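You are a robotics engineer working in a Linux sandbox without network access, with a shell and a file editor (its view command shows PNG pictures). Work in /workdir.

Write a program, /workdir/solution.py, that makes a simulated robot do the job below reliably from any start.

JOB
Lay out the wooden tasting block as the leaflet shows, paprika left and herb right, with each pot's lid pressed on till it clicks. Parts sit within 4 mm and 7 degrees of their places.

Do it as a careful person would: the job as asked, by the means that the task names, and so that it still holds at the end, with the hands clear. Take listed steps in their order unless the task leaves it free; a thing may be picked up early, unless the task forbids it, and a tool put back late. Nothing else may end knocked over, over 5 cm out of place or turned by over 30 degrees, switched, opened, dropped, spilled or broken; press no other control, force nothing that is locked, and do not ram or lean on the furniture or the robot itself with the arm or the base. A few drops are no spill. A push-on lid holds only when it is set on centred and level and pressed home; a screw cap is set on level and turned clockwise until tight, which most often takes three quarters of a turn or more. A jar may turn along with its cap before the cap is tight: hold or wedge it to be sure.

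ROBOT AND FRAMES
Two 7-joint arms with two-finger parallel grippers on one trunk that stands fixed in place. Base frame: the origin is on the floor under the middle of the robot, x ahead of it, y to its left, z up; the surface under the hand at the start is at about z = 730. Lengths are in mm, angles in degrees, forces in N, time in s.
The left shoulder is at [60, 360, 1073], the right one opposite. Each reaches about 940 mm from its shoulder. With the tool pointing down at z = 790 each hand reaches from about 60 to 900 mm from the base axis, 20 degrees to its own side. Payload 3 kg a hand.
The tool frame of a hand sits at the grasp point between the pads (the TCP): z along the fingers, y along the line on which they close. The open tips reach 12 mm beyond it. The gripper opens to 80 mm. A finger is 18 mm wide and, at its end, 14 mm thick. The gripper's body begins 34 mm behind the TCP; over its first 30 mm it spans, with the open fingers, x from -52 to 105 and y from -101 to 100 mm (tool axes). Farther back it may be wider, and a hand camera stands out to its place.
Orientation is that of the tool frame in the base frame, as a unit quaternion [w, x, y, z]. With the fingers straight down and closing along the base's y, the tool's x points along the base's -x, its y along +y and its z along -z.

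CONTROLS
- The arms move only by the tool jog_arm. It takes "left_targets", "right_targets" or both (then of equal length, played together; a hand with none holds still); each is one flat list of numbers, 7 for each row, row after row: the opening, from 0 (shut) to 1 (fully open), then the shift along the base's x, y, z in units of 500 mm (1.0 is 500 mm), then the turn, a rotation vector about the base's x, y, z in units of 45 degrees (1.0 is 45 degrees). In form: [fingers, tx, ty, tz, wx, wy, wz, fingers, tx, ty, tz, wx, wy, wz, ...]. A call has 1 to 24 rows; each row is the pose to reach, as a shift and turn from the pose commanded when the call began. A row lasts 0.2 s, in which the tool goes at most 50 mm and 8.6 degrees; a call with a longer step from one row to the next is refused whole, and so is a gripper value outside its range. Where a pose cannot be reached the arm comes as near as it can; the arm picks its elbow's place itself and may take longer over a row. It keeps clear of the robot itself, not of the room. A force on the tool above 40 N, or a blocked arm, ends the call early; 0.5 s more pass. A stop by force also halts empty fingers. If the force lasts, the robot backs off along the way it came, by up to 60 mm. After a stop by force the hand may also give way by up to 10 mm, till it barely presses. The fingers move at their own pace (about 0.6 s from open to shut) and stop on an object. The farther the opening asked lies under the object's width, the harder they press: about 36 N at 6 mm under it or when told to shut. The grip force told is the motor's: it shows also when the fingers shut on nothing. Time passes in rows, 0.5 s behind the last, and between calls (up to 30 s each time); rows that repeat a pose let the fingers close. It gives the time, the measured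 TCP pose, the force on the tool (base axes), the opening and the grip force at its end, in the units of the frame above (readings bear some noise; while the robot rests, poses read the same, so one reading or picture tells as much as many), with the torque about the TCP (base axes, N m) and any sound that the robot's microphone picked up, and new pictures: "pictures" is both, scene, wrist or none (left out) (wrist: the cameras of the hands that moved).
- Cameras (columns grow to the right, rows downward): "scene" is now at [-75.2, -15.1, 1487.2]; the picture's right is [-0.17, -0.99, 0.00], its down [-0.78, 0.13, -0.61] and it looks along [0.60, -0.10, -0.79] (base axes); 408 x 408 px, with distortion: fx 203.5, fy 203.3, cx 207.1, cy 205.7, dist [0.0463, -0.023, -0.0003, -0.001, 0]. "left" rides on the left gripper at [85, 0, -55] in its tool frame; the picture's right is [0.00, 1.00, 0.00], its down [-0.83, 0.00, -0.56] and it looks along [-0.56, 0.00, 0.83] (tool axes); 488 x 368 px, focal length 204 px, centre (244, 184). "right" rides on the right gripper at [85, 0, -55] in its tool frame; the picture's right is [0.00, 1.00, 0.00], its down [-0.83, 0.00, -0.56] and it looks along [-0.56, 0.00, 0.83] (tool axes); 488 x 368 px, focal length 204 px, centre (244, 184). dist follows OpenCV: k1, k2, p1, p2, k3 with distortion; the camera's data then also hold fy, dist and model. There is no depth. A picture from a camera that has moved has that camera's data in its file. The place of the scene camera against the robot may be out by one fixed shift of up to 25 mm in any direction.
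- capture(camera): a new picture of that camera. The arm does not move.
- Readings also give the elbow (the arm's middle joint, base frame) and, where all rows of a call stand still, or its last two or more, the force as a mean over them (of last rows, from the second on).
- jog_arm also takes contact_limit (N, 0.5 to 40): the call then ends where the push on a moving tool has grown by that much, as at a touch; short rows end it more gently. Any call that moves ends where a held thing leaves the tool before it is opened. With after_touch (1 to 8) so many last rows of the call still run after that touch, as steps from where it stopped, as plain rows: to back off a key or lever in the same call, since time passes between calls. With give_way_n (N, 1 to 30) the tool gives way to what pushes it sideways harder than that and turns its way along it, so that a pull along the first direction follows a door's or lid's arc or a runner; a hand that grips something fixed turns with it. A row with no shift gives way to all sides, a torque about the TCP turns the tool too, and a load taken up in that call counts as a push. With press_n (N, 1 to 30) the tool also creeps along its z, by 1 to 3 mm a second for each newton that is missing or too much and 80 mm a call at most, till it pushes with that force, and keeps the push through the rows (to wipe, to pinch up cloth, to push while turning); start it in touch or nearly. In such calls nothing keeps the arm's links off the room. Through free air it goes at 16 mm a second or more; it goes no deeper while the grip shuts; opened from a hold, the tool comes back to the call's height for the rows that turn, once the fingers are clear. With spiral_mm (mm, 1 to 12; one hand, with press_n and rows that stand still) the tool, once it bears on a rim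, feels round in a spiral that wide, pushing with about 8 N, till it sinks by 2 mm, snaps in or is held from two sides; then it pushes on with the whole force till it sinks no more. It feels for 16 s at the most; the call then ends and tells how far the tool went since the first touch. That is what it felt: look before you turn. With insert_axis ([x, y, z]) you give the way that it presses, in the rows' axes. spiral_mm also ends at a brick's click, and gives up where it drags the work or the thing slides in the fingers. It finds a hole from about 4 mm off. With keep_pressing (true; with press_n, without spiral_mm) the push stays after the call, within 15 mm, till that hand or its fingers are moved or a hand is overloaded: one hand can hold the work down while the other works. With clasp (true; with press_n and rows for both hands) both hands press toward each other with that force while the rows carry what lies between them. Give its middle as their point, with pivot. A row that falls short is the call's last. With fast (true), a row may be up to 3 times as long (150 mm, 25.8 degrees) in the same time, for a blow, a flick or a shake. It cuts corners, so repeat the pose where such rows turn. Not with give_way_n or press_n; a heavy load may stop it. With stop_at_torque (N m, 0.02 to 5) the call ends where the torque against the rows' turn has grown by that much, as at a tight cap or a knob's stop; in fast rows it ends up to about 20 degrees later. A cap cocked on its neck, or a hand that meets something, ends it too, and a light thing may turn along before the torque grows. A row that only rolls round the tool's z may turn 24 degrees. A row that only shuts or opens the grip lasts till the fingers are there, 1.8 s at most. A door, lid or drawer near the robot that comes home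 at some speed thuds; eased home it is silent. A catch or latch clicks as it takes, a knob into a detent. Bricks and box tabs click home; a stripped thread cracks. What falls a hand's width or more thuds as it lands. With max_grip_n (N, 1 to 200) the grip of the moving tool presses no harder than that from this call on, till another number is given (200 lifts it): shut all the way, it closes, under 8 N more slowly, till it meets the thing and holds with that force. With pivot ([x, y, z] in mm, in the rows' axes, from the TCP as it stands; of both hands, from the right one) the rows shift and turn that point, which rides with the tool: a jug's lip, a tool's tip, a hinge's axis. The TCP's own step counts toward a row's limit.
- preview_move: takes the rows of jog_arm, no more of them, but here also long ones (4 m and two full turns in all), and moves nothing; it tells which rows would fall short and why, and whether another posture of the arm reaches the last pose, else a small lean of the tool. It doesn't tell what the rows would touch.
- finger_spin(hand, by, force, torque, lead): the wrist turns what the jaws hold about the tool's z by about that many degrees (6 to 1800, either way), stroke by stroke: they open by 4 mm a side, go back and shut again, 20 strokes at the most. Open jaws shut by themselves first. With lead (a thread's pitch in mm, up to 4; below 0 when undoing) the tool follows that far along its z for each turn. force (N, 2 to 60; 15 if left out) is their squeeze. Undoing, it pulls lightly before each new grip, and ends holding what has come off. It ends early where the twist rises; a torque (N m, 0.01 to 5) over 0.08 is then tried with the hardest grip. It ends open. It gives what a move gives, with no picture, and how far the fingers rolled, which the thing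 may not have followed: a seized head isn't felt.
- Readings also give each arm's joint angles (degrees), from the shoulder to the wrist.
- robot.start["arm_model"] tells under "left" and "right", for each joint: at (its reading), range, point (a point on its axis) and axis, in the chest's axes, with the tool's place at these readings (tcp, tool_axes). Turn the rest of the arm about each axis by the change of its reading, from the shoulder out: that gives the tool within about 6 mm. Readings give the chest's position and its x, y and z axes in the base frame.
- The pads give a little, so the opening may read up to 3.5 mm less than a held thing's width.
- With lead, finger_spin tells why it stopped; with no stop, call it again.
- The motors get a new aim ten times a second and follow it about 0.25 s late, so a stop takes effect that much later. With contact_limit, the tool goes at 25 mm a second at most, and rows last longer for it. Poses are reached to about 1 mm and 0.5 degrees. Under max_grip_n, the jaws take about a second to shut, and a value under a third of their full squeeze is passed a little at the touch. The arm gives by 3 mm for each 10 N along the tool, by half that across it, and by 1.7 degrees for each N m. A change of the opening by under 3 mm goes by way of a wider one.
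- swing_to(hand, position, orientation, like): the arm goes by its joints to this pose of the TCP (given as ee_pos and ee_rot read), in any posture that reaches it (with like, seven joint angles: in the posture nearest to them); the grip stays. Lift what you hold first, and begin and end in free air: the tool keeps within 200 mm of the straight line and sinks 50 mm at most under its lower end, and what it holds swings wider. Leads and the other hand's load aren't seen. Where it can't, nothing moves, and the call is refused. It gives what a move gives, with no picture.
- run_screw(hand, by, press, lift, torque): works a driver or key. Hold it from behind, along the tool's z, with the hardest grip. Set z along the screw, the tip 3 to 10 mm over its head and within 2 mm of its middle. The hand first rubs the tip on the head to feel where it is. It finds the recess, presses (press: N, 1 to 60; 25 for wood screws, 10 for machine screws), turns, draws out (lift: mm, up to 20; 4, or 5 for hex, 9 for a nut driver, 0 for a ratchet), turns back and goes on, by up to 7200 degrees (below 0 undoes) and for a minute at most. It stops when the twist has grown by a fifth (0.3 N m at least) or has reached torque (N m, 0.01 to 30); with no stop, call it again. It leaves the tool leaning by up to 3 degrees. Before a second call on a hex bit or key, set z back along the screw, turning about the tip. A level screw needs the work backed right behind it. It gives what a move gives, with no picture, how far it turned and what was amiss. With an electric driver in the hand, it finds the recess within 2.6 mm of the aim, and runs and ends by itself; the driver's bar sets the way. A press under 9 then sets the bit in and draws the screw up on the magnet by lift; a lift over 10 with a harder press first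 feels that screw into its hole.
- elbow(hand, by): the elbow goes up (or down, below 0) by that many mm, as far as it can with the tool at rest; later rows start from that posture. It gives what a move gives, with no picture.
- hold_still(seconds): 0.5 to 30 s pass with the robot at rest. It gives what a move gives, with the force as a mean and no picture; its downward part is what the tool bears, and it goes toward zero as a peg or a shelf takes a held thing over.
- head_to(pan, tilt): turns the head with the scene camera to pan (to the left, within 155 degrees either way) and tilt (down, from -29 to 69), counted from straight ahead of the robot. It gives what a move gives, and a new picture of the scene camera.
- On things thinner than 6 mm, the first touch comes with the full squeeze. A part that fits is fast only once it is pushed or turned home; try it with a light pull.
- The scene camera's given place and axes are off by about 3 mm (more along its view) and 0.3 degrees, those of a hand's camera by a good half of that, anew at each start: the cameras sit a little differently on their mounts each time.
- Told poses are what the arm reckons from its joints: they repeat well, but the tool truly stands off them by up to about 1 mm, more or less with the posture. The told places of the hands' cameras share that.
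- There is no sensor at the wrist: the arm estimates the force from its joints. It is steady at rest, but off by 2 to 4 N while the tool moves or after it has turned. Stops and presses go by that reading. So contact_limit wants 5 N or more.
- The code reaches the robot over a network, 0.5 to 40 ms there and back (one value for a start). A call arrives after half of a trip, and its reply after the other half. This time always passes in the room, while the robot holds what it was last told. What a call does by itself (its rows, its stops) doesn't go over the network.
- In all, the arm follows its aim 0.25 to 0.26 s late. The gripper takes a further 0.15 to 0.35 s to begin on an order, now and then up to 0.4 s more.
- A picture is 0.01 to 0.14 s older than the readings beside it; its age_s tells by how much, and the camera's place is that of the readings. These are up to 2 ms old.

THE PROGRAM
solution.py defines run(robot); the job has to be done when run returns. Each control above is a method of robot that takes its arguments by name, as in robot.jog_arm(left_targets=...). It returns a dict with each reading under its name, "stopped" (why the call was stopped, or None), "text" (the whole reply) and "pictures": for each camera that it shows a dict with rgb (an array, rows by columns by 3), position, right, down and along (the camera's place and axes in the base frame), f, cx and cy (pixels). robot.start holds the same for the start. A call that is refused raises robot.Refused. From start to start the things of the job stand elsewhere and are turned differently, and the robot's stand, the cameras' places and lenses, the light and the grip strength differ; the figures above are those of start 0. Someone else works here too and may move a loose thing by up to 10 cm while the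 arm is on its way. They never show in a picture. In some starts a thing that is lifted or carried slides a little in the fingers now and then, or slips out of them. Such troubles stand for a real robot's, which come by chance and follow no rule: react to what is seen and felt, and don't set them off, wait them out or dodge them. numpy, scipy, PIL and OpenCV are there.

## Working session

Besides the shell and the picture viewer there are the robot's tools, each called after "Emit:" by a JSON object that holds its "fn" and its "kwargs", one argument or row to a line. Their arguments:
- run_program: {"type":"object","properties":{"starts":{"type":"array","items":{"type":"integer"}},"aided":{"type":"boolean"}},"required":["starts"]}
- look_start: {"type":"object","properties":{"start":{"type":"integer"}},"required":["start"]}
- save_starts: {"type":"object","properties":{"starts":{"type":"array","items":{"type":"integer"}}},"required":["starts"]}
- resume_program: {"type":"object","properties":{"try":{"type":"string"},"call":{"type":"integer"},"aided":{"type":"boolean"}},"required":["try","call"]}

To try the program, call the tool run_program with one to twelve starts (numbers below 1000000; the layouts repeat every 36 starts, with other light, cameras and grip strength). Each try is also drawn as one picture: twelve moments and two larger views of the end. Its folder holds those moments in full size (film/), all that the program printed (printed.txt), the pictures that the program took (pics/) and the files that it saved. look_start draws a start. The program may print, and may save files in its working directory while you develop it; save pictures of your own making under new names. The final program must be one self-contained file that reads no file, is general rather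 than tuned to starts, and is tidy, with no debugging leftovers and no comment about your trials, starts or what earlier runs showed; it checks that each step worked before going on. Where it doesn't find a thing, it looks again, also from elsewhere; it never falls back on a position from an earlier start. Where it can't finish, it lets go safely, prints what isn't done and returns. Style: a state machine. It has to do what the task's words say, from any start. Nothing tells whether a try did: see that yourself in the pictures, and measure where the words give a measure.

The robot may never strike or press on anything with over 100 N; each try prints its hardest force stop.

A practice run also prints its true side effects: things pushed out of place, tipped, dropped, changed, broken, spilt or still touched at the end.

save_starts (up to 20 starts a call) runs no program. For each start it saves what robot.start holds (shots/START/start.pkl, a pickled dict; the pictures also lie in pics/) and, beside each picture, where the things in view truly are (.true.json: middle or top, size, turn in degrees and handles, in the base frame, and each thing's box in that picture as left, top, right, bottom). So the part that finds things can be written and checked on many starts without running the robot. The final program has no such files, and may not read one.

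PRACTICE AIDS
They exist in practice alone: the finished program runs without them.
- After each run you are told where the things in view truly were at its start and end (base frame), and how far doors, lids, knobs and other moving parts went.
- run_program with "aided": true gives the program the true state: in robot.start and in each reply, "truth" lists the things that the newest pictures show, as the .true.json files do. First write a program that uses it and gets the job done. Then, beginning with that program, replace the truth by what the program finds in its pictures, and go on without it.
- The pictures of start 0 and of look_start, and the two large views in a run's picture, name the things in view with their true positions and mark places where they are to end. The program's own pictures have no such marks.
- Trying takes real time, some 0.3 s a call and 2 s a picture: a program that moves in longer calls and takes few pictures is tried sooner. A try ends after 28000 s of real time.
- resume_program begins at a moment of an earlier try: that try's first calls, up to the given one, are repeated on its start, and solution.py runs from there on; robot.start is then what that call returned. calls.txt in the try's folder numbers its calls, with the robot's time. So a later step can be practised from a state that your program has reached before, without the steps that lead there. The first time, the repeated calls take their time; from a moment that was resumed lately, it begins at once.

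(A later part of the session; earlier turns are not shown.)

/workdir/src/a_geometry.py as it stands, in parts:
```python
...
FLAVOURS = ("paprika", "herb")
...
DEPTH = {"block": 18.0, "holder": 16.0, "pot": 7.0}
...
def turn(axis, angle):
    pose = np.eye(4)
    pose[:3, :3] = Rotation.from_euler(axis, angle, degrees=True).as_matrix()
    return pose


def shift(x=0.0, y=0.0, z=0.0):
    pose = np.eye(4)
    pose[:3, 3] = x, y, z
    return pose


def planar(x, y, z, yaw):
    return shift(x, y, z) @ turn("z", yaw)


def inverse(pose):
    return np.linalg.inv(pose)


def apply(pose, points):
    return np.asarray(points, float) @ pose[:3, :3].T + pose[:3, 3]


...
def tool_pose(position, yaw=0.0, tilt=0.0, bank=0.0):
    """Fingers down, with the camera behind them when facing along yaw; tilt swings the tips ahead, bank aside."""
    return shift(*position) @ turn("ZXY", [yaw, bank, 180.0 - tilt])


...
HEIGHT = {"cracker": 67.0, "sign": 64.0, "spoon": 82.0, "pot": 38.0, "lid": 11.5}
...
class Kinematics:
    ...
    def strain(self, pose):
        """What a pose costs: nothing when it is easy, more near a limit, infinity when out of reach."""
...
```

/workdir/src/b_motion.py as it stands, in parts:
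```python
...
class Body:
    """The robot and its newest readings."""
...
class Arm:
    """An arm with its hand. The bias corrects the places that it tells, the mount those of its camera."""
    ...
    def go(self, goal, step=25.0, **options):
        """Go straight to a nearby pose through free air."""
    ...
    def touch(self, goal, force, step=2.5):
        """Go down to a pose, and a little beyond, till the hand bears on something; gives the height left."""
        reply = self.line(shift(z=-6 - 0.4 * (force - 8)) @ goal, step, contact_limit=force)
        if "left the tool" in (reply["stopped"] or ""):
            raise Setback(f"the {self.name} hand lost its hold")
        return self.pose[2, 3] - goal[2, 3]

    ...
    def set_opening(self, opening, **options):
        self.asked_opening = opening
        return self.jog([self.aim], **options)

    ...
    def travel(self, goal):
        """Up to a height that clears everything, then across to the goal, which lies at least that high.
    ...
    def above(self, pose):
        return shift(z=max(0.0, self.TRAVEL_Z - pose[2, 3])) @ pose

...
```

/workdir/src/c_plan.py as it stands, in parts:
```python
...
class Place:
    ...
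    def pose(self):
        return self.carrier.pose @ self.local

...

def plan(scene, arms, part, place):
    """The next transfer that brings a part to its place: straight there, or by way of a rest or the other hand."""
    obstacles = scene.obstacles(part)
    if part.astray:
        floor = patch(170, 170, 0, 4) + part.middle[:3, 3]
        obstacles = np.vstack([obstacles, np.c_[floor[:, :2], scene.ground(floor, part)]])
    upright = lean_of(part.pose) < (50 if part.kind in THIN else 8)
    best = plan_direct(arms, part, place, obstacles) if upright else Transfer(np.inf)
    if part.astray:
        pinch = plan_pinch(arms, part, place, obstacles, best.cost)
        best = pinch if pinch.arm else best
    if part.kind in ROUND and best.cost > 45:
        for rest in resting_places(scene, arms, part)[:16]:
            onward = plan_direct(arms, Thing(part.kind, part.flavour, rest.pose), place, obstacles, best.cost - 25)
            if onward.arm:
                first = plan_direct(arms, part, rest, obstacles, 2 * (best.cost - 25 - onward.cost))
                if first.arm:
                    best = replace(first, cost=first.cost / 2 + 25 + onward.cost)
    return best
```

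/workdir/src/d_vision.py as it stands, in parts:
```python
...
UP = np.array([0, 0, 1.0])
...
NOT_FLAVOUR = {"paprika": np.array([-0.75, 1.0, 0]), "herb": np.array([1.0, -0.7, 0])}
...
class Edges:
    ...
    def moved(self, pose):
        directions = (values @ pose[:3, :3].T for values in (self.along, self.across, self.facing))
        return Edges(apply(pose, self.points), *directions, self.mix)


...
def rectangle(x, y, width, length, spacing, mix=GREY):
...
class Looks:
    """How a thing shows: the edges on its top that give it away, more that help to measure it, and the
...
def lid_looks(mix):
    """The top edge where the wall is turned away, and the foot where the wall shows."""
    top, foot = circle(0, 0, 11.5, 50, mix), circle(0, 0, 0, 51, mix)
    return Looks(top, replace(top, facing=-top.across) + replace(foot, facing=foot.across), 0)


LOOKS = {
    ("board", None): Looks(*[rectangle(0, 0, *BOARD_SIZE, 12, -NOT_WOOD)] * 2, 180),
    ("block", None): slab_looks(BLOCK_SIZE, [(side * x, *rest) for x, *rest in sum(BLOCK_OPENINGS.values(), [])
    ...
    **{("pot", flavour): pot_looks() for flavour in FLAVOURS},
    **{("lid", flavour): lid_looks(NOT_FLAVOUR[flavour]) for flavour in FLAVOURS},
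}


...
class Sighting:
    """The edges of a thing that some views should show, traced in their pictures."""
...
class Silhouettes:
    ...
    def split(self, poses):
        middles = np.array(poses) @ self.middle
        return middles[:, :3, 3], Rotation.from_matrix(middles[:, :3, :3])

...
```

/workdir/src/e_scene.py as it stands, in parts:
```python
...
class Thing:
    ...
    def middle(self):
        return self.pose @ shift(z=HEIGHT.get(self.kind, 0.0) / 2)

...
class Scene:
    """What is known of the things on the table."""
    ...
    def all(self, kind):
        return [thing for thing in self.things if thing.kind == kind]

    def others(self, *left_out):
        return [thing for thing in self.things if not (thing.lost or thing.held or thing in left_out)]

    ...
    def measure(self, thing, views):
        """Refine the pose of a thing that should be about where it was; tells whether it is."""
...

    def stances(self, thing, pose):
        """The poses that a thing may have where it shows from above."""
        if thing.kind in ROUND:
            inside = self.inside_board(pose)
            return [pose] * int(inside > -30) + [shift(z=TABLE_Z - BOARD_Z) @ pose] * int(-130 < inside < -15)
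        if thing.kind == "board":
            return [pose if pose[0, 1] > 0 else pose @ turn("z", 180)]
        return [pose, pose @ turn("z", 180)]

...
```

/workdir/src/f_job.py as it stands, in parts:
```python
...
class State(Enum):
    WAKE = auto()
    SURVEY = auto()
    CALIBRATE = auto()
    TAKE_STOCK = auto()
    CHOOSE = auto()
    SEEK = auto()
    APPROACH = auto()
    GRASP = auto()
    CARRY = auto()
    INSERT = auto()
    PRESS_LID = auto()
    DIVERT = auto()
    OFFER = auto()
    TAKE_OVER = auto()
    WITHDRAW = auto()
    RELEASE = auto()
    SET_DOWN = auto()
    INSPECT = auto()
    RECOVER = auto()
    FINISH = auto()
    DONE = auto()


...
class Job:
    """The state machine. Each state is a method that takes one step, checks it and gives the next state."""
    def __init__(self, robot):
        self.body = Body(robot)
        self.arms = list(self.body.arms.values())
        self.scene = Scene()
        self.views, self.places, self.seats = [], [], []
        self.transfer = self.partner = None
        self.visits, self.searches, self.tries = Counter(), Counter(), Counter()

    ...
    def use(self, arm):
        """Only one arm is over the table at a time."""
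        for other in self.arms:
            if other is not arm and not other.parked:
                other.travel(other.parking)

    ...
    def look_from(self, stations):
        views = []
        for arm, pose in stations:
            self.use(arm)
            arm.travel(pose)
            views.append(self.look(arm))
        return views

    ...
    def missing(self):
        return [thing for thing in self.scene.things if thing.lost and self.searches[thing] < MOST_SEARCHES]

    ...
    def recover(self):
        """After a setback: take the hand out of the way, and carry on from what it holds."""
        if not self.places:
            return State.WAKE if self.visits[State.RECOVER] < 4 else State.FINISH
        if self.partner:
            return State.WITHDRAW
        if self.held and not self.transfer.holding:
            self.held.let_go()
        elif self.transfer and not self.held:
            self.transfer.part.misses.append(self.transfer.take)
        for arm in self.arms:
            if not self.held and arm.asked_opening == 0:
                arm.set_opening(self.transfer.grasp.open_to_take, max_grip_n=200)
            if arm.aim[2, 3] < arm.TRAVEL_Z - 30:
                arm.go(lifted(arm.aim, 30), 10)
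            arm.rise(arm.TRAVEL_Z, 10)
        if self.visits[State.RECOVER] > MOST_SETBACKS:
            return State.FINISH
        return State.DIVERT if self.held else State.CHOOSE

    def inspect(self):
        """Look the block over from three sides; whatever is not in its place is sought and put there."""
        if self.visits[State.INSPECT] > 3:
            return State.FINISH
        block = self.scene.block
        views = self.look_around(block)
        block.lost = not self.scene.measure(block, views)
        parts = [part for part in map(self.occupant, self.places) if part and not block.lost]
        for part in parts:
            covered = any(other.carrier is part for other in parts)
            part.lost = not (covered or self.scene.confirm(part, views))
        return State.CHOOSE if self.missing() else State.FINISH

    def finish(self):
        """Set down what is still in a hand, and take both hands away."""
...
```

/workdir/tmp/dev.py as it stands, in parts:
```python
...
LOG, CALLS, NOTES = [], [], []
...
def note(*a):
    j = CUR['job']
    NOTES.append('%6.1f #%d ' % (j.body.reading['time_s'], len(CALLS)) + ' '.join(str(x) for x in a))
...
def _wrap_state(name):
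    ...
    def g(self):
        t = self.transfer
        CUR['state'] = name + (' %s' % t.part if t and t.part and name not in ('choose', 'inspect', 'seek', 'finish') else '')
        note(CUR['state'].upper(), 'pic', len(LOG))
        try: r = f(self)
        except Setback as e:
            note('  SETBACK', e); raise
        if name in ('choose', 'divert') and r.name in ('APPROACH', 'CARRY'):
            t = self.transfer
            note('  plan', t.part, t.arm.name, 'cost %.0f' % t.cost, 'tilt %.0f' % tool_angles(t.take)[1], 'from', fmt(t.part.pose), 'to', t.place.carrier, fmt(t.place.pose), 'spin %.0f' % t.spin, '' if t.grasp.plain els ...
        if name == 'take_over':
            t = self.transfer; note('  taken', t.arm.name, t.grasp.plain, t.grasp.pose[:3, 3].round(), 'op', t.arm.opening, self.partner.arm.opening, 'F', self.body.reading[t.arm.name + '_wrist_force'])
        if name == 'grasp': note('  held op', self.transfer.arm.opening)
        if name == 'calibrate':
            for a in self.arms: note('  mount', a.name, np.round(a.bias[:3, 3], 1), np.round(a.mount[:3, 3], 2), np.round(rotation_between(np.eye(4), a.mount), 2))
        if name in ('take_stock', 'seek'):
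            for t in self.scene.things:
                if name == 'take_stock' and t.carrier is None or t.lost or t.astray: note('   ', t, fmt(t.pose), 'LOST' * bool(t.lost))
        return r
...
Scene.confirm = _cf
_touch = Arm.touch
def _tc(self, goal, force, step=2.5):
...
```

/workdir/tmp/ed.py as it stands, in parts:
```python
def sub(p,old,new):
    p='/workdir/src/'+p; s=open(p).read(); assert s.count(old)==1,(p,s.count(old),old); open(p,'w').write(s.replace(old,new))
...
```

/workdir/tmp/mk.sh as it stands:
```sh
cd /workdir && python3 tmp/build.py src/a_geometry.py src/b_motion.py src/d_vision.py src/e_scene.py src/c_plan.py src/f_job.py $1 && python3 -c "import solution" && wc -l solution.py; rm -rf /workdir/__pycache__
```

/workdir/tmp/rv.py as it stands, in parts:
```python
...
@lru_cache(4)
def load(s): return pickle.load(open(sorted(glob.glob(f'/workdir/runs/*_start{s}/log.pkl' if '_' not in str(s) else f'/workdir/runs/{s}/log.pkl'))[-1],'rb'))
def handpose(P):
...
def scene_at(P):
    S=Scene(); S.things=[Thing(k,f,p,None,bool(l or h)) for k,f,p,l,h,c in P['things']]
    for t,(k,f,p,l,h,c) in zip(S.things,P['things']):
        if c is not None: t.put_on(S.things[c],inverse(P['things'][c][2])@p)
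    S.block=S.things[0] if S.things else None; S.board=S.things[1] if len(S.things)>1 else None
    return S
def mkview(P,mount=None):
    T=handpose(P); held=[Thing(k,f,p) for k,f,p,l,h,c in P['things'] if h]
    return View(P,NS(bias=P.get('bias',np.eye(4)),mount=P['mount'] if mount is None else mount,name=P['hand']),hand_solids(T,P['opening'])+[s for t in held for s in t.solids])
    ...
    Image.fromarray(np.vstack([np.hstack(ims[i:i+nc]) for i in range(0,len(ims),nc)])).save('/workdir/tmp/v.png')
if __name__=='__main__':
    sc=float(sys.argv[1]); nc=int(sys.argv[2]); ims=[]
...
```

View /workdir/tmp/v.png

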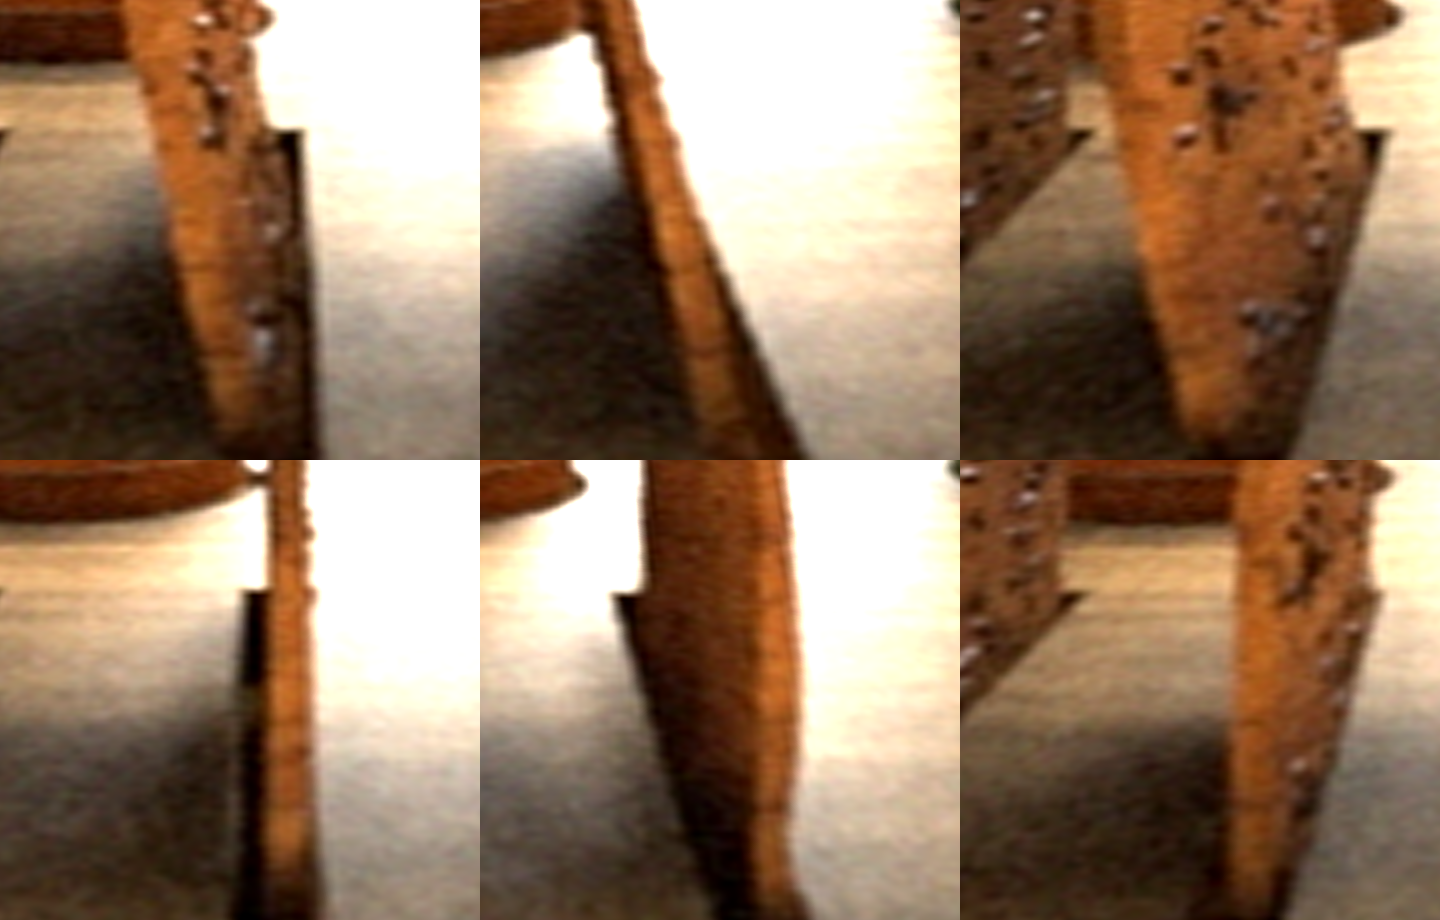

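```bash
cd /workdir/tmp; cat > l1.py <<'E'
from rv import *
from multiprocessing import Pool
def cracker_looks(mix):
    top=rectangle(0,0,2.8,44,2,mix).moved(shift(z=65.5))
    top=top[np.abs(top.across[:,0])>0.5]
    return Looks(top,replace(top,facing=0.15*UP-top.across),180)
CL={f:cracker_looks(NOT_FLAVOUR[f]) for f in FLAVOURS}
LEANS=np.arange(-8,8.1,1.0)
def leaning(a): return shift(z=9)@turn('y',a)@shift(z=-9)
def scores(S,t,V):
    solids=[s for o in S.others(t) if o.kind!='cracker' for s in o.solids]; out=[]
    for a in LEANS:
        s=Sighting(CL[t.flavour],t.pose@leaning(a),V,solids,1)
        out.append(np.log(s.steps.max(1).clip(0.7,8)/0.7).mean() if len(s.steps) else 0)
    return np.array(out)
def truth_lean(L,i,t):
    for P in L[i:i+3]:
        for x in P['truth']:
            if 'cracker' in x['name'] and np.linalg.norm(np.array(x['centre'])-t.middle[:3,3])<8:
                b=[y for Q in L[i-3:i+3] for y in Q['truth'] if 'block' in y['name']][0]
                loc=apply(inverse(planar(*b['centre'],b['yaw'])),x['centre']); nom=(inverse(t.carrier.pose)@t.pose)[0,3]
                return min(x['tilt'],180-x['tilt'])*np.sign(loc[0]-nom+1e-6)
    return np.nan
def one(run):
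    L=load(run); out=[]
    ins=[i for i,P in enumerate(L) if P['tag']=='inspect'][:3]
    S=scene_at(L[ins[0]]); V=[mkview(L[i]) for i in ins]; S.measure(S.block,V)
    for t in S.others():
        if t.kind=='cracker' and t.carrier is S.block:
            sc=scores(S,t,V); a=LEANS[sc.argmax()]; far=sc[np.abs(LEANS-a)>3].max()
            out.append('%s:%+.0f/%+.0f(%.1f %.1f)'%(t.flavour[0],truth_lean(L,ins[0],t) if L[0].get('truth') else np.nan,a,sc.max(),far))
    return run+' '+'  '.join(out)
if __name__=='__main__':
    for r in Pool(2).imap(one,[d.split('/')[-1] for d in sorted(glob.glob('/workdir/runs/'+sys.argv[1]))]): print(r)
E
python3 l1.py '031*'; python3 l1.py '030*'
```

```text
031_start274 h:-7/-8(1.4 0.1)  p:-7/-7(1.1 0.1)  h:+0/-1(1.9 0.9)  p:+0/+1(1.2 0.1)  h:-6/-8(2.0 0.2)  p:-7/-7(1.3 0.1)
031_start282 h:-4/-3(0.7 0.4)  p:+0/-3(0.7 0.5)  h:+0/-1(0.8 0.4)  p:+0/+0(0.7 0.2)  h:-7/-6(0.9 0.3)  p:+0/-1(0.6 0.2)
031_start283 p:+0/+0(1.0 0.3)  h:+0/-1(1.0 0.5)  p:+0/-1(1.1 1.1)  h:-0/+1(1.5 0.5)  p:+0/-1(1.1 0.9)  h:-0/+1(1.4 0.2)
031_start284 h:+0/+2(1.6 0.4)  p:-0/+0(1.1 0.7)  h:-0/-1(1.2 0.6)  p:-0/+0(1.1 0.1)  h:-0/+2(1.0 0.6)  p:-0/+0(0.9 0.3)
031_start286 p:+0/+1(1.4 0.3)  h:+0/-1(1.8 0.3)  p:+0/+1(1.4 0.2)  h:-0/+0(1.2 0.3)  p:+5/+5(1.5 0.3)  h:+0/+0(1.8 0.4)
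031_start287 p:-0/-1(0.8 0.7)  h:-0/+1(0.9 0.7)  p:-0/-3(0.7 0.4)  h:-0/-2(0.9 0.6)  p:-7/-8(0.6 0.3)  h:-6/-7(0.7 0.6)
031_start297 h:-0/-2(1.8 0.4)  p:-0/+0(1.5 0.4)  h:-0/-1(1.5 0.7)  p:-0/+1(1.7 0.4)  h:+0/+1(1.4 0.4)  p:-0/+1(1.7 0.5)
031_start314 h:-0/-2(1.0 0.6)  p:-0/+0(0.9 0.3)  h:-0/-2(1.1 0.5)  p:-0/-1(1.0 0.3)  h:-0/+0(1.2 0.1)  p:-0/-1(1.0 0.3)
030_start282 p:+nan/+0(0.7 0.1)  h:+nan/-6(1.0 0.3)  p:+nan/-1(0.6 0.2)  h:+nan/+2(0.7 0.5)  p:+nan/-2(0.7 0.5)  h:+nan/-1(0.8 0.4)
030_start283 p:+nan/+0(1.0 0.2)  h:+nan/+1(1.0 0.5)  p:+nan/-1(1.1 1.0)  h:+nan/+2(1.4 0.6)  p:+nan/-2(1.0 0.9)  h:+nan/+1(1.3 0.3)
030_start284 p:+nan/+3(1.1 0.2)  h:+nan/+2(1.1 0.6)  p:+nan/+3(1.1 0.3)  h:+nan/+2(1.5 0.6)  p:+nan/+1(1.1 0.8)  h:+nan/-1(1.1 0.6)
030_start285 h:+nan/-1(1.1 0.3)  p:+nan/-1(1.1 0.0)  h:+nan/-2(2.1 0.7)  p:+nan/-2(1.3 0.6)  h:+nan/-2(2.1 0.1)  p:+nan/+0(1.0 0.4)
030_start286 p:+nan/+2(1.3 0.4)  h:+nan/-1(1.6 0.6)  p:+nan/+1(1.3 0.2)  h:+nan/+1(1.2 0.5)  p:+nan/+0(1.2 0.4)  h:+nan/+0(1.8 0.4)
030_start287 p:+nan/-1(0.8 0.7)  h:+nan/+1(0.9 0.7)  p:+nan/-2(0.7 0.3)  h:+nan/-2(0.9 0.6)  p:+nan/-7(0.6 0.2)  h:+nan/-6(0.7 0.6)
030_start288 h:+nan/+0(1.3 0.2)  p:+nan/+0(1.1 0.6)  h:+nan/+1(1.1 0.5)  p:+nan/-2(1.1 0.5)  h:+nan/+1(1.1 0.8)  p:+nan/+0(1.3 0.8)
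030_start289 h:+nan/-8(1.2 0.5)  p:+nan/+4(1.4 0.3)  h:+nan/-1(1.9 0.4)  p:+nan/+5(1.3 0.1)  h:+nan/+4(1.3 0.4)  p:+nan/+5(1.4 0.3)
030_start297 h:+nan/-1(1.7 0.4)  p:+nan/-4(1.6 0.2)  h:+nan/-1(1.5 0.8)  p:+nan/+0(1.6 0.1)  h:+nan/+1(1.4 0.3)  p:+nan/+0(1.6 0.3)
030_start313 p:+nan/+0(1.5 0.2)  h:+nan/-2(1.9 0.2)  p:+nan/-1(1.6 0.3)  h:+nan/-2(1.7 0.4)  p:+nan/-2(1.3 0.0)  h:+nan/-2(2.1 0.6)
030_start314 h:+nan/-2(1.0 0.5)  p:+nan/+4(1.0 0.3)  h:+nan/-1(1.0 0.5)  p:+nan/-1(1.0 0.3)  h:+nan/+0(1.2 0.1)  p:+nan/-1(1.1 0.3)
030_start317 p:+nan/-2(1.2 0.5)  h:+nan/+1(1.8 0.8)  p:+nan/-2(1.2 0.8)  h:+nan/+0(1.4 0.6)  p:+nan/-2(1.3 1.1)  h:+nan/-2(1.4 0.6)
```

```bash
cd /workdir/tmp; python3 - <<'E'
from ed import *
sub('d_vision.py','''LOOKS = {
''','''def cracker_looks(mix):
    """The long edges of its top, each where the face below it is turned away or seen edge-on."""
    top = rectangle(0, 0, 2.8, 44, 2, mix).moved(shift(z=65.5))
    return Looks(top, replace(top, facing=0.08 * UP - top.across)[top.across[:, 0] != 0], 180)


LOOKS = {
''')
sub('d_vision.py','''    **{("lid", flavour): lid_looks(NOT_FLAVOUR[flavour]) for flavour in FLAVOURS},
''','''    **{("lid", flavour): lid_looks(NOT_FLAVOUR[flavour]) for flavour in FLAVOURS},
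    **{("cracker", flavour): cracker_looks(NOT_FLAVOUR[flavour]) for flavour in FLAVOURS},
''')
sub('e_scene.py','''    def stances(self, thing, pose):''','''    def lean(self, cracker, views):
        """How far a cracker leans in its slot: the angle at which the edges of its top show most clearly."""
        angles, pivot = np.arange(-7.5, 8, 0.5), shift(z=DEPTH["block"] / 2)
        poses = [cracker.pose @ pivot @ turn("y", angle) @ inverse(pivot) for angle in angles]
        steps = [Sighting(cracker.looks, pose, views, (), 1).steps.max(1) for pose in poses]
        clearness = [np.log(step.clip(0.7, 8) / 0.7).sum() / max(len(step), 1) for step in steps]
        return angles[np.argmax(gaussian_filter1d(clearness, 1) - 0.01 * np.abs(angles))]

    def stances(self, thing, pose):''')
sub('c_plan.py','''def plan(scene, arms, part, place):''','''def easiest(arms, frames, position, yaws):
    """An arm, and its poses at a position in each of some frames, at the one of some yaws that it takes most easily."""
    ways = [(arm, [frame @ tool_pose(position, yaw) for frame in frames]) for arm, yaw in product(arms, yaws)]
    return min(ways, key=lambda way: sum(map(way[0].kinematics.strain, way[1])) + 3 * way[0].parked)


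def plan(scene, arms, part, place):''')
sub('f_job.py','''    INSPECT = auto()
''','''    INSPECT = auto()
    SIGHT = auto()
    STRAIGHTEN = auto()
''')
sub('f_job.py','''        self.views, self.places, self.seats = [], [], []
''','''        self.views, self.places, self.seats, self.leaning = [], [], [], []
''')
sub('f_job.py','''        return State.CHOOSE if self.missing() else State.FINISH

''','''        return State.CHOOSE if self.missing() else State.SIGHT

    def sight(self):
        """A jolt may have tipped a cracker against the side of its slot: look along the slots for such ones."""
        block, self.leaning = self.scene.block, []
        for flavour in FLAVOURS:
            crackers = [part for part in self.scene.others()
                        if (part.kind, part.flavour) == ("cracker", flavour) and part.carrier is block]
            arm, poses = easiest(self.arms, [part.pose for part in crackers], (0, 0, 165), (90, -90))
            views = self.look_from([(arm, pose) for pose in poses])
            if views and self.scene.measure(block, views):
                self.leaning += [(part, lean) for part in crackers if abs(lean := self.scene.lean(part, views)) > 4]
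        return State.STRAIGHTEN if self.leaning and self.visits[State.SIGHT] < 5 else State.FINISH

    def straighten(self):
        """Set the fingertips lightly on the top of a leaning cracker, and draw it upright."""
        cracker, lean = self.leaning.pop()
        sway = HEIGHT["cracker"] * np.tan(np.radians(lean))
        arm, (top,) = easiest(self.arms, [cracker.pose], (0.8 * sway, 0, HEIGHT["cracker"] + 12), (0, 180))
        self.use(arm)
        arm.set_opening(4.0)
        arm.travel(arm.above(top))
        arm.go(shift(z=4) @ top, 12)
        arm.touch(top, 6, step=1.0)
        arm.go(shift(*-sway * cracker.pose[:3, 0]) @ arm.aim, 1.5)
        arm.go(shift(z=8) @ arm.aim, 2.5)
        return State.STRAIGHTEN if self.leaning else State.SIGHT

''')
sub('f_job.py','''        if not self.places:
            print("Not done: the set''','''        undone.update(f"{part} set upright" for part, _ in self.leaning)
        if not self.places:
            print("Not done: the set''')
s=open('dev.py').read()
s=s.replace("_touch = Arm.touch","""_lean = Scene.lean
def _ln(self, part, views):
    r = _lean(self, part, views); tr = [min(x['tilt'], 180 - x['tilt']) for P in LOG[-3:] for x in P.get('truth') or [] if 'cracker' in x['name'] and np.linalg.norm(x['centre'] - part.middle[:3, 3]) < 8]
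    note('    lean', part, part.local[0, 3], r, 'true', tr[-1:]); return r
Scene.lean = _ln
_touch = Arm.touch""").replace("('choose', 'inspect', 'seek', 'finish')","('choose', 'inspect', 'seek', 'finish', 'sight', 'straighten')")
open('dev.py','w').write(s)
E
cat > l2.py <<'E'
from rv import *
import json
for s in range(36):
    body=Body(NS(start=pickle.load(open(f'/workdir/shots/{s}/start.pkl','rb')))); arms=list(body.arms.values())
    b=None
    for f in glob.glob(f'/workdir/shots/{s}/pics/*true.json'):
        d=json.load(open(f)); b=next((t for t in (d if isinstance(d,list) else d['things']) if t['name']=='tasting block'),b)
    B=planar(*b['centre'][:2],746,b['yaw']); txt=''
    for side in(-1,1):
        F=[B@shift(side*x,35) for x in(22,48,74)]
        arm,P=easiest(arms,F,(0,0,165),(90,-90)); txt+=' | %s %s'%(arm.name[0],[round(min(99,arm.kinematics.strain(p))) for p in P])
        w=[]
        for f in F:
            for sw in(-6,6):
                arm,(p,)=easiest(arms,[f],(sw,0,79),(0,180)); w.append(max(arm.kinematics.strain(p),arm.kinematics.strain(arm.above(p))))
        txt+=' roll %.0f'%max(w)
    print(s,b['centre'][:2],b['yaw'],txt)
E
python3 l2.py
```

```text
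0 [630.0, -197.0] -143.0  | r [0, 0, 0] roll 0 | r [0, 0, 0] roll 0
1 [628.0, -119.0] -37.0  | l [0, 0, 0] roll 0 | r [0, 0, 0] roll 0
2 [705.0, -110.0] -90.0  | r [0, 0, 0] roll 0 | r [0, 0, 0] roll 0
3 [562.0, -146.0] 17.0  | l [0, 0, 0] roll 0 | l [0, 0, 0] roll 0
4 [655.0, -210.0] -90.0  | r [0, 0, 0] roll 0 | r [0, 0, 0] roll 0
5 [646.0, -106.0] -6.0  | l [0, 0, 0] roll 0 | r [0, 0, 0] roll 0
6 [571.0, -116.0] 170.0  | r [0, 0, 0] roll 0 | l [0, 0, 0] roll 0
7 [541.0, -112.0] 72.0  | l [0, 0, 0] roll 0 | l [0, 0, 0] roll 1
8 [571.0, -159.0] -61.0  | l [0, 0, 0] roll 0 | r [0, 0, 0] roll 0
9 [675.0, -112.0] -57.0  | l [0, 0, 0] roll 0 | r [0, 0, 0] roll 0
10 [705.0, -87.0] 16.0  | l [0, 0, 0] roll 0 | r [0, 0, 0] roll 3
11 [677.0, -67.0] -87.0  | l [0, 0, 0] roll 0 | r [0, 0, 0] roll 1
12 [755.0, -110.0] -90.0  | r [0, 5, 12] roll 14 | r [0, 0, 0] roll 0
13 [564.0, -125.0] 144.0  | l [0, 0, 0] roll 0 | l [0, 0, 0] roll 0
14 [718.0, -84.0] -175.0  | r [0, 0, 0] roll 1 | r [0, 0, 0] roll 0
15 [705.0, -96.0] -92.0  | r [0, 0, 0] roll 0 | r [0, 0, 0] roll 1
16 [660.0, -223.0] -35.0  | r [0, 0, 0] roll 0 | r [0, 0, 0] roll 0
17 [723.0, -134.0] 83.0  | r [0, 0, 0] roll 0 | r [0, 0, 0] roll 0
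18 [657.0, -39.0] 178.0  | r [0, 0, 0] roll 0 | l [0, 0, 0] roll 0
19 [645.0, -212.0] -112.0  | r [0, 0, 0] roll 0 | r [0, 0, 0] roll 0
20 [666.0, -93.0] 174.0  | r [0, 0, 0] roll 0 | l [0, 0, 0] roll 0
21 [655.0, -210.0] -90.0  | r [0, 0, 0] roll 0 | r [0, 0, 0] roll 0
22 [626.0, -242.0] 19.0  | r [0, 0, 0] roll 0 | r [0, 0, 0] roll 0
23 [558.0, -124.0] -18.0  | l [0, 0, 0] roll 0 | l [0, 0, 0] roll 0
24 [555.0, -155.0] 5.0  | l [0, 0, 0] roll 0 | l [0, 0, 0] roll 0
25 [573.0, -72.0] -3.0  | l [0, 0, 0] roll 0 | l [0, 0, 0] roll 0
26 [720.0, -172.0] -92.0  | r [0, 0, 0] roll 1 | r [0, 0, 0] roll 0
27 [562.0, -197.0] 35.0  | l [0, 0, 0] roll 0 | l [0, 0, 0] roll 0
28 [603.0, -120.0] -170.0  | r [0, 0, 0] roll 0 | l [0, 0, 0] roll 0
29 [728.0, -222.0] -172.0  | r [0, 0, 0] roll 0 | r [0, 0, 0] roll 0
30 [705.0, -90.0] -172.0  | r [0, 0, 0] roll 0 | r [0, 0, 0] roll 0
31 [645.0, -122.0] -154.0  | r [0, 0, 0] roll 0 | r [0, 0, 0] roll 0
32 [658.0, -169.0] -177.0  | r [0, 0, 0] roll 0 | r [0, 0, 0] roll 0
33 [734.0, -213.0] 44.0  | r [0, 0, 0] roll 0 | r [0, 0, 0] roll 0
34 [656.0, -119.0] -36.0  | l [0, 0, 0] roll 0 | r [0, 0, 0] roll 0
35 [486.0, -46.0] -175.0  | l [0, 0, 0] roll 0 | l [0, 0, 0] roll 0
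```

```bash
cd /workdir; cat > tmp/tip.py <<'E'
_inspect = Job.inspect
def _tip(self):
    r = _inspect(self)
    if r is State.SIGHT and not self.visits[State.SIGHT]:
        rng = np.random.default_rng(int(self.scene.block.pose[0, 3]))
        self.leaning = [(p, rng.choice([-7.5, 7.5])) for p in self.scene.all('cracker') if rng.random() < 0.7]
        note('  TIPPING', [(p.local[0, 3], -l) for p, l in self.leaning])
        return State.STRAIGHTEN if self.leaning else r
    return r
Job.inspect = _tip
E
sh tmp/mk.sh "tmp/dev.py tmp/tip.py"
```

```text
2058 solution.py
```

Emit:
{"fn": "run_program", "kwargs": {
  "starts": [287,274,264,282,283,259],
  "aided": true
}}

```text
start 287: the program ran to its end; ended at 738 s after 539 calls; force stops 0; side effects: none; picture: runs/033_start287/film.png
truly, at the start (base frame, mm): tasting block middle [486.0, -46.0, 752.0], turned -175.0 degrees; paprika cracker middle [541.0, -276.0, 777.0], turned -93.0 degrees; paprika cracker middle [566.0, 195.0, 777.0], turned -93.0 degrees; paprika cracker middle [538.0, -332.0, 777.0], turned -93.0 degrees; paprika dip pot middle [692.0, 66.0, 759.0], turned -114.0 degrees; tasting spoon middle [542.0, 90.0, 785.0], turned -93.0 degrees; paprika sign middle [553.0, -378.0, 776.0], turned -93.0 degrees; herb cracker middle [568.0, 223.0, 777.0], turned -93.0 degrees; herb cracker middle [539.0, -304.0, 777.0], turned -93.0 degrees; herb cracker middle [565.0, 167.0, 777.0], turned -93.0 degrees; herb dip pot middle [733.0, -245.0, 759.0], turned 6.0 degrees; tasting spoon middle [515.0, -409.0, 785.0], turned -93.0 degrees; herb sign middle [580.0, 121.0, 776.0], turned -93.0 degrees; orange pot lid middle [743.0, -332.0, 746.0], turned 5.0 degrees; green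 pot lid middle [666.0, 161.0, 746.0], turned 146.0 degrees; slotted holder middle [564.0, 156.0, 750.0], turned -93.0 degrees
truly, at the end (base frame, mm): tasting block middle [486.0, -46.0, 752.0], turned -175.0 degrees; paprika cracker middle [564.0, -73.0, 779.0], turned -175.0 degrees; paprika cracker middle [510.0, -80.0, 779.0], turned -175.0 degrees; paprika cracker middle [538.0, -75.0, 779.0], turned -175.0 degrees; tasting spoon middle [590.0, 0.0, 787.0], turned -174.0 degrees; paprika sign middle [597.0, -72.0, 778.0], turned -175.0 degrees; herb cracker middle [468.0, -83.0, 779.0], turned -175.0 degrees; herb cracker middle [442.0, -84.0, 779.0], turned -175.0 degrees; herb cracker middle [415.0, -87.0, 779.0], turned -175.0 degrees; orange pot lid middle [528.0, -5.0, 783.0], turned 85.0 degrees; green pot lid middle [437.0, -14.0, 783.0], turned 105.0 degrees; slotted holder middle [537.0, -343.0, 750.0], turned -93.0 degrees; red cloth middle [640.0, -614.0, 735.0], its own corners [[775.0, -543.0, 731.0], [768.0, -689.0, 731.0], [517.0, -714.0, 731.0], [510.0, -578.0, 731.0]], 56% lying open; cream cloth middle [657.0, 400.0, 739.0], its own corners [[534.0, 305.0, 731.0], [541.0, 456.0, 731.0], [779.0, 501.0, 731.0], [778.0, 340.0, 731.0]], 43% lying open; slotted holder middle [564.0, 156.0, 750.0], turned -93.0 degrees
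Done: every part is in its place, and both lids clicked.

start 274: the program ran to its end; ended at 783 s after 557 calls; force stops 0; side effects: none; picture: runs/033_start274/film.png
truly, at the start (base frame, mm): tasting block middle [626.0, -242.0, 752.0], turned 19.0 degrees; paprika cracker middle [675.0, -393.0, 777.0], turned -90.0 degrees; paprika cracker middle [675.0, 79.0, 777.0], turned -90.0 degrees; paprika cracker middle [675.0, -449.0, 777.0], turned -90.0 degrees; paprika dip pot middle [760.0, 21.0, 759.0], turned -157.0 degrees; tasting spoon middle [657.0, -27.0, 785.0], turned -90.0 degrees; paprika sign middle [693.0, -494.0, 776.0], turned -90.0 degrees; herb cracker middle [675.0, 107.0, 777.0], turned -90.0 degrees; herb cracker middle [675.0, -421.0, 777.0], turned -90.0 degrees; herb cracker middle [675.0, 51.0, 777.0], turned -90.0 degrees; herb dip pot middle [859.0, -416.0, 759.0], turned 171.0 degrees; tasting spoon middle [657.0, -527.0, 785.0], turned -90.0 degrees; herb sign middle [693.0, 6.0, 776.0], turned -90.0 degrees; orange pot lid middle [808.0, -556.0, 746.0], turned 26.0 degrees; green pot lid middle [824.0, 102.0, 746.0], turned -132.0 degrees; slotted holder middle [675.0, 40.0, 750.0], turned -90.0 degrees
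truly, at the end (base frame, mm): tasting block middle [627.0, -242.0, 752.0], turned 18.0 degrees; paprika cracker middle [595.0, -215.0, 779.0], turned 18.0 degrees; paprika cracker middle [546.0, -231.0, 779.0], turned 18.0 degrees; paprika cracker middle [570.0, -223.0, 779.0], turned 18.0 degrees; paprika dip pot middle [597.0, -292.0, 765.0], turned -61.0 degrees; tasting spoon middle [737.0, -245.0, 787.0], turned 18.0 degrees; paprika sign middle [513.0, -242.0, 778.0], turned 19.0 degrees; herb cracker middle [634.0, -201.0, 780.0], turned 18.0 degrees; herb cracker middle [660.0, -193.0, 779.0], turned 18.0 degrees; herb cracker middle [686.0, -184.0, 779.0], turned 18.0 degrees; herb dip pot middle [681.0, -264.0, 765.0], turned -87.0 degrees; tasting spoon middle [540.0, -310.0, 787.0], turned 18.0 degrees; herb sign middle [718.0, -173.0, 778.0], turned 18.0 degrees; orange pot lid middle [597.0, -292.0, 783.0], turned -28.0 degrees; green pot lid middle [681.0, -264.0, 783.0], turned 122.0 degrees; slotted holder middle [675.0, -460.0, 750.0], turned -90.0 degrees
Done: every part is in its place, and both lids clicked.

start 264: the program ran to its end; ended at 754 s after 512 calls; force stops 0; side effects: none; picture: runs/033_start264/film.png
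truly, at the start (base frame, mm): tasting block middle [755.0, -110.0, 752.0], turned -90.0 degrees; paprika cracker middle [725.0, -293.0, 777.0], turned -90.0 degrees; paprika cracker middle [725.0, 179.0, 777.0], turned -90.0 degrees; paprika cracker middle [725.0, -349.0, 777.0], turned -90.0 degrees; paprika dip pot middle [878.0, 56.0, 759.0], turned -140.0 degrees; tasting spoon middle [707.0, 73.0, 785.0], turned -90.0 degrees; paprika sign middle [743.0, -394.0, 776.0], turned -90.0 degrees; herb cracker middle [725.0, 207.0, 777.0], turned -90.0 degrees; herb cracker middle [725.0, -321.0, 777.0], turned -90.0 degrees; herb cracker middle [725.0, 151.0, 777.0], turned -90.0 degrees; herb dip pot middle [894.0, -247.0, 759.0], turned 11.0 degrees; tasting spoon middle [707.0, -427.0, 785.0], turned -90.0 degrees; herb sign middle [743.0, 106.0, 776.0], turned -90.0 degrees; orange pot lid middle [909.0, -400.0, 746.0], turned 25.0 degrees; green pot lid middle [832.0, 160.0, 746.0], turned -49.0 degrees; slotted holder middle [725.0, -360.0, 750.0], turned -90.0 degrees
truly, at the end (base frame, mm): tasting block middle [755.0, -110.0, 752.0], turned -90.0 degrees; paprika cracker middle [790.0, -88.0, 779.0], turned -90.0 degrees; paprika cracker middle [790.0, -35.0, 779.0], turned -90.0 degrees; paprika cracker middle [790.0, -60.0, 780.0], turned -90.0 degrees; paprika dip pot middle [717.0, -65.0, 765.0], turned -115.0 degrees; tasting spoon middle [717.0, -6.0, 787.0], turned -90.0 degrees; paprika sign middle [791.0, -1.0, 778.0], turned -90.0 degrees; herb cracker middle [790.0, -184.0, 779.0], turned -90.0 degrees; herb cracker middle [790.0, -132.0, 779.0], turned -90.0 degrees; herb cracker middle [790.0, -157.0, 779.0], turned -90.0 degrees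; herb dip pot middle [718.0, -155.0, 765.0], turned 5.0 degrees; tasting spoon middle [717.0, -215.0, 787.0], turned -90.0 degrees; herb sign middle [790.0, -218.0, 778.0], turned -90.0 degrees; orange pot lid middle [717.0, -65.0, 783.0], turned 52.0 degrees; green pot lid middle [718.0, -155.0, 783.0], turned -13.0 degrees; slotted holder middle [725.0, -360.0, 750.0], turned -90.0 degrees
Done: every part is in its place, and both lids clicked.

start 282: the program ran to its end; ended at 787 s after 527 calls; force stops 0; side effects: none; picture: runs/033_start282/film.png
truly, at the start (base frame, mm): tasting block middle [705.0, -90.0, 752.0], turned -172.0 degrees; paprika cracker middle [675.0, -293.0, 777.0], turned -90.0 degrees; paprika cracker middle [675.0, 179.0, 777.0], turned -90.0 degrees; paprika cracker middle [675.0, -349.0, 777.0], turned -90.0 degrees; paprika dip pot middle [880.0, 54.0, 759.0], turned 177.0 degrees; tasting spoon middle [657.0, 73.0, 785.0], turned -90.0 degrees; paprika sign middle [693.0, -394.0, 776.0], turned -90.0 degrees; herb cracker middle [675.0, 207.0, 777.0], turned -90.0 degrees; herb cracker middle [675.0, -321.0, 777.0], turned -90.0 degrees; herb cracker middle [675.0, 151.0, 777.0], turned -90.0 degrees; herb dip pot middle [829.0, -372.0, 759.0], turned -13.0 degrees; tasting spoon middle [657.0, -427.0, 785.0], turned -90.0 degrees; herb sign middle [693.0, 106.0, 776.0], turned -90.0 degrees; orange pot lid middle [785.0, -450.0, 746.0], turned 81.0 degrees; green pot lid middle [895.0, 212.0, 746.0], turned 66.0 degrees; slotted holder middle [675.0, 140.0, 750.0], turned -90.0 degrees
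truly, at the end (base frame, mm): tasting block middle [705.0, -90.0, 752.0], turned -172.0 degrees; paprika cracker middle [731.0, -123.0, 779.0], turned -172.0 degrees; paprika cracker middle [781.0, -115.0, 780.0], turned -172.0 degrees; paprika cracker middle [758.0, -119.0, 779.0], turned -172.0 degrees; tasting spoon middle [803.0, -39.0, 787.0], turned -173.0 degrees; paprika sign middle [817.0, -110.0, 778.0], turned -172.0 degrees; herb cracker middle [663.0, -130.0, 779.0], turned -172.0 degrees; herb cracker middle [688.0, -128.0, 779.0], turned -172.0 degrees; herb cracker middle [637.0, -133.0, 779.0], turned -172.0 degrees; herb sign middle [603.0, -139.0, 778.0], turned -172.0 degrees; orange pot lid middle [745.0, -47.0, 783.0], turned 173.0 degrees; green pot lid middle [655.0, -59.0, 783.0], turned -49.0 degrees; slotted holder middle [675.0, -360.0, 750.0], turned -90.0 degrees; red cloth middle [739.0, -614.0, 735.0], its own corners [[874.0, -544.0, 731.0], [867.0, -689.0, 731.0], [617.0, -715.0, 731.0], [609.0, -578.0, 731.0]], 56% lying open; cream cloth middle [757.0, 400.0, 739.0], its own corners [[634.0, 305.0, 731.0], [641.0, 456.0, 731.0], [879.0, 500.0, 731.0], [878.0, 340.0, 731.0]], 43% lying open; spice jar middle [419.0, -573.0, 1340.0], turned 168.0 degrees
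Done: every part is in its place, and both lids clicked.

start 283: the program ran to its end; ended at 828 s after 577 calls; force stops 0; side effects: none; picture: runs/033_start283/film.png
truly, at the start (base frame, mm): tasting block middle [645.0, -122.0, 752.0], turned -154.0 degrees; paprika cracker middle [666.0, -300.0, 777.0], turned -90.0 degrees; paprika cracker middle [667.0, 172.0, 777.0], turned -90.0 degrees; paprika cracker middle [666.0, -356.0, 777.0], turned -90.0 degrees; paprika dip pot middle [826.0, 83.0, 759.0], turned -94.0 degrees; tasting spoon middle [648.0, 66.0, 785.0], turned -90.0 degrees; paprika sign middle [683.0, -401.0, 776.0], turned -90.0 degrees; herb cracker middle [667.0, 200.0, 777.0], turned -90.0 degrees; herb cracker middle [666.0, -328.0, 777.0], turned -90.0 degrees; herb cracker middle [667.0, 144.0, 777.0], turned -90.0 degrees; herb dip pot middle [868.0, -323.0, 759.0], turned 127.0 degrees; tasting spoon middle [647.0, -434.0, 785.0], turned -90.0 degrees; herb sign middle [685.0, 99.0, 776.0], turned -90.0 degrees; orange pot lid middle [749.0, -367.0, 746.0], turned 6.0 degrees; green pot lid middle [850.0, 184.0, 746.0], turned -10.0 degrees; slotted holder middle [667.0, 133.0, 750.0], turned -90.0 degrees
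truly, at the end (base frame, mm): tasting block middle [645.0, -122.0, 752.0], turned -154.0 degrees; paprika cracker middle [680.0, -144.0, 779.0], turned -154.0 degrees; paprika cracker middle [725.0, -122.0, 780.0], turned -154.0 degrees; paprika cracker middle [703.0, -133.0, 779.0], turned -154.0 degrees; paprika sign middle [757.0, -106.0, 778.0], turned -154.0 degrees; herb cracker middle [641.0, -163.0, 779.0], turned -154.0 degrees; herb cracker middle [594.0, -187.0, 779.0], turned -154.0 degrees; herb cracker middle [620.0, -173.0, 779.0], turned -154.0 degrees; herb dip pot middle [587.0, -108.0, 765.0], turned 55.0 degrees; tasting spoon middle [535.0, -134.0, 787.0], turned 27.0 degrees; herb sign middle [563.0, -201.0, 778.0], turned -154.0 degrees; orange pot lid middle [668.0, -68.0, 783.0], turned 107.0 degrees; green pot lid middle [587.0, -108.0, 783.0], turned -39.0 degrees; slotted holder middle [666.0, -367.0, 750.0], turned -90.0 degrees; red cloth middle [740.0, -614.0, 735.0], its own corners [[875.0, -543.0, 731.0], [868.0, -689.0, 731.0], [617.0, -714.0, 731.0], [610.0, -578.0, 731.0]], 56% lying open; cream cloth middle [757.0, 400.0, 739.0], its own corners [[634.0, 305.0, 731.0], [641.0, 456.0, 731.0], [879.0, 501.0, 731.0], [878.0, 340.0, 731.0]], 43% lying open
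CARRY: the right arm was stopped: stopped (right hand): the held thing left the tool; the commanded pose is now the measured one
Done: every part is in its place, and both lids clicked.

start 259: the program ran to its end; ended at 690 s after 478 calls; force stops 0; side effects: none; picture: runs/033_start259/film.png
truly, at the start (base frame, mm): tasting block middle [541.0, -113.0, 752.0], turned 72.0 degrees; paprika cracker middle [558.0, -298.0, 777.0], turned -92.0 degrees; paprika cracker middle [571.0, 174.0, 777.0], turned -92.0 degrees; paprika cracker middle [556.0, -354.0, 777.0], turned -92.0 degrees; paprika dip pot middle [714.0, 20.0, 759.0], turned -20.0 degrees; tasting spoon middle [550.0, 68.0, 785.0], turned -92.0 degrees; paprika sign middle [573.0, -400.0, 776.0], turned -92.0 degrees; herb cracker middle [572.0, 202.0, 777.0], turned -92.0 degrees; herb cracker middle [557.0, -326.0, 777.0], turned -92.0 degrees; herb cracker middle [570.0, 146.0, 777.0], turned -92.0 degrees; herb dip pot middle [689.0, -294.0, 759.0], turned -171.0 degrees; tasting spoon middle [536.0, -432.0, 785.0], turned -92.0 degrees; herb sign middle [587.0, 100.0, 776.0], turned -92.0 degrees; orange pot lid middle [700.0, -376.0, 746.0], turned 142.0 degrees; green pot lid middle [736.0, 214.0, 746.0], turned -39.0 degrees; slotted holder middle [556.0, -365.0, 750.0], turned -92.0 degrees
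truly, at the end (base frame, mm): tasting block middle [541.0, -113.0, 752.0], turned 72.0 degrees; paprika cracker middle [502.0, -121.0, 780.0], turned 72.0 degrees; paprika cracker middle [485.0, -171.0, 779.0], turned 72.0 degrees; paprika cracker middle [493.0, -147.0, 779.0], turned 72.0 degrees; paprika dip pot middle [563.0, -168.0, 765.0], turned -16.0 degrees; tasting spoon middle [546.0, -223.0, 787.0], turned 72.0 degrees; paprika sign middle [474.0, -203.0, 778.0], turned 72.0 degrees; herb cracker middle [515.0, -80.0, 779.0], turned 72.0 degrees; herb cracker middle [524.0, -54.0, 780.0], turned 72.0 degrees; herb cracker middle [532.0, -31.0, 779.0], turned 71.0 degrees; tasting spoon middle [610.0, -26.0, 787.0], turned 72.0 degrees; herb sign middle [543.0, 0.0, 778.0], turned 72.0 degrees; orange pot lid middle [563.0, -168.0, 783.0], turned 135.0 degrees; green pot lid middle [592.0, -82.0, 783.0], turned -51.0 degrees; slotted holder middle [556.0, -365.0, 750.0], turned -92.0 degrees; red cloth middle [639.0, -614.0, 735.0], its own corners [[774.0, -544.0, 731.0], [767.0, -689.0, 731.0], [517.0, -715.0, 731.0], [509.0, -578.0, 731.0]], 56% lying open
Done: every part is in its place, and both lids clicked.
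```

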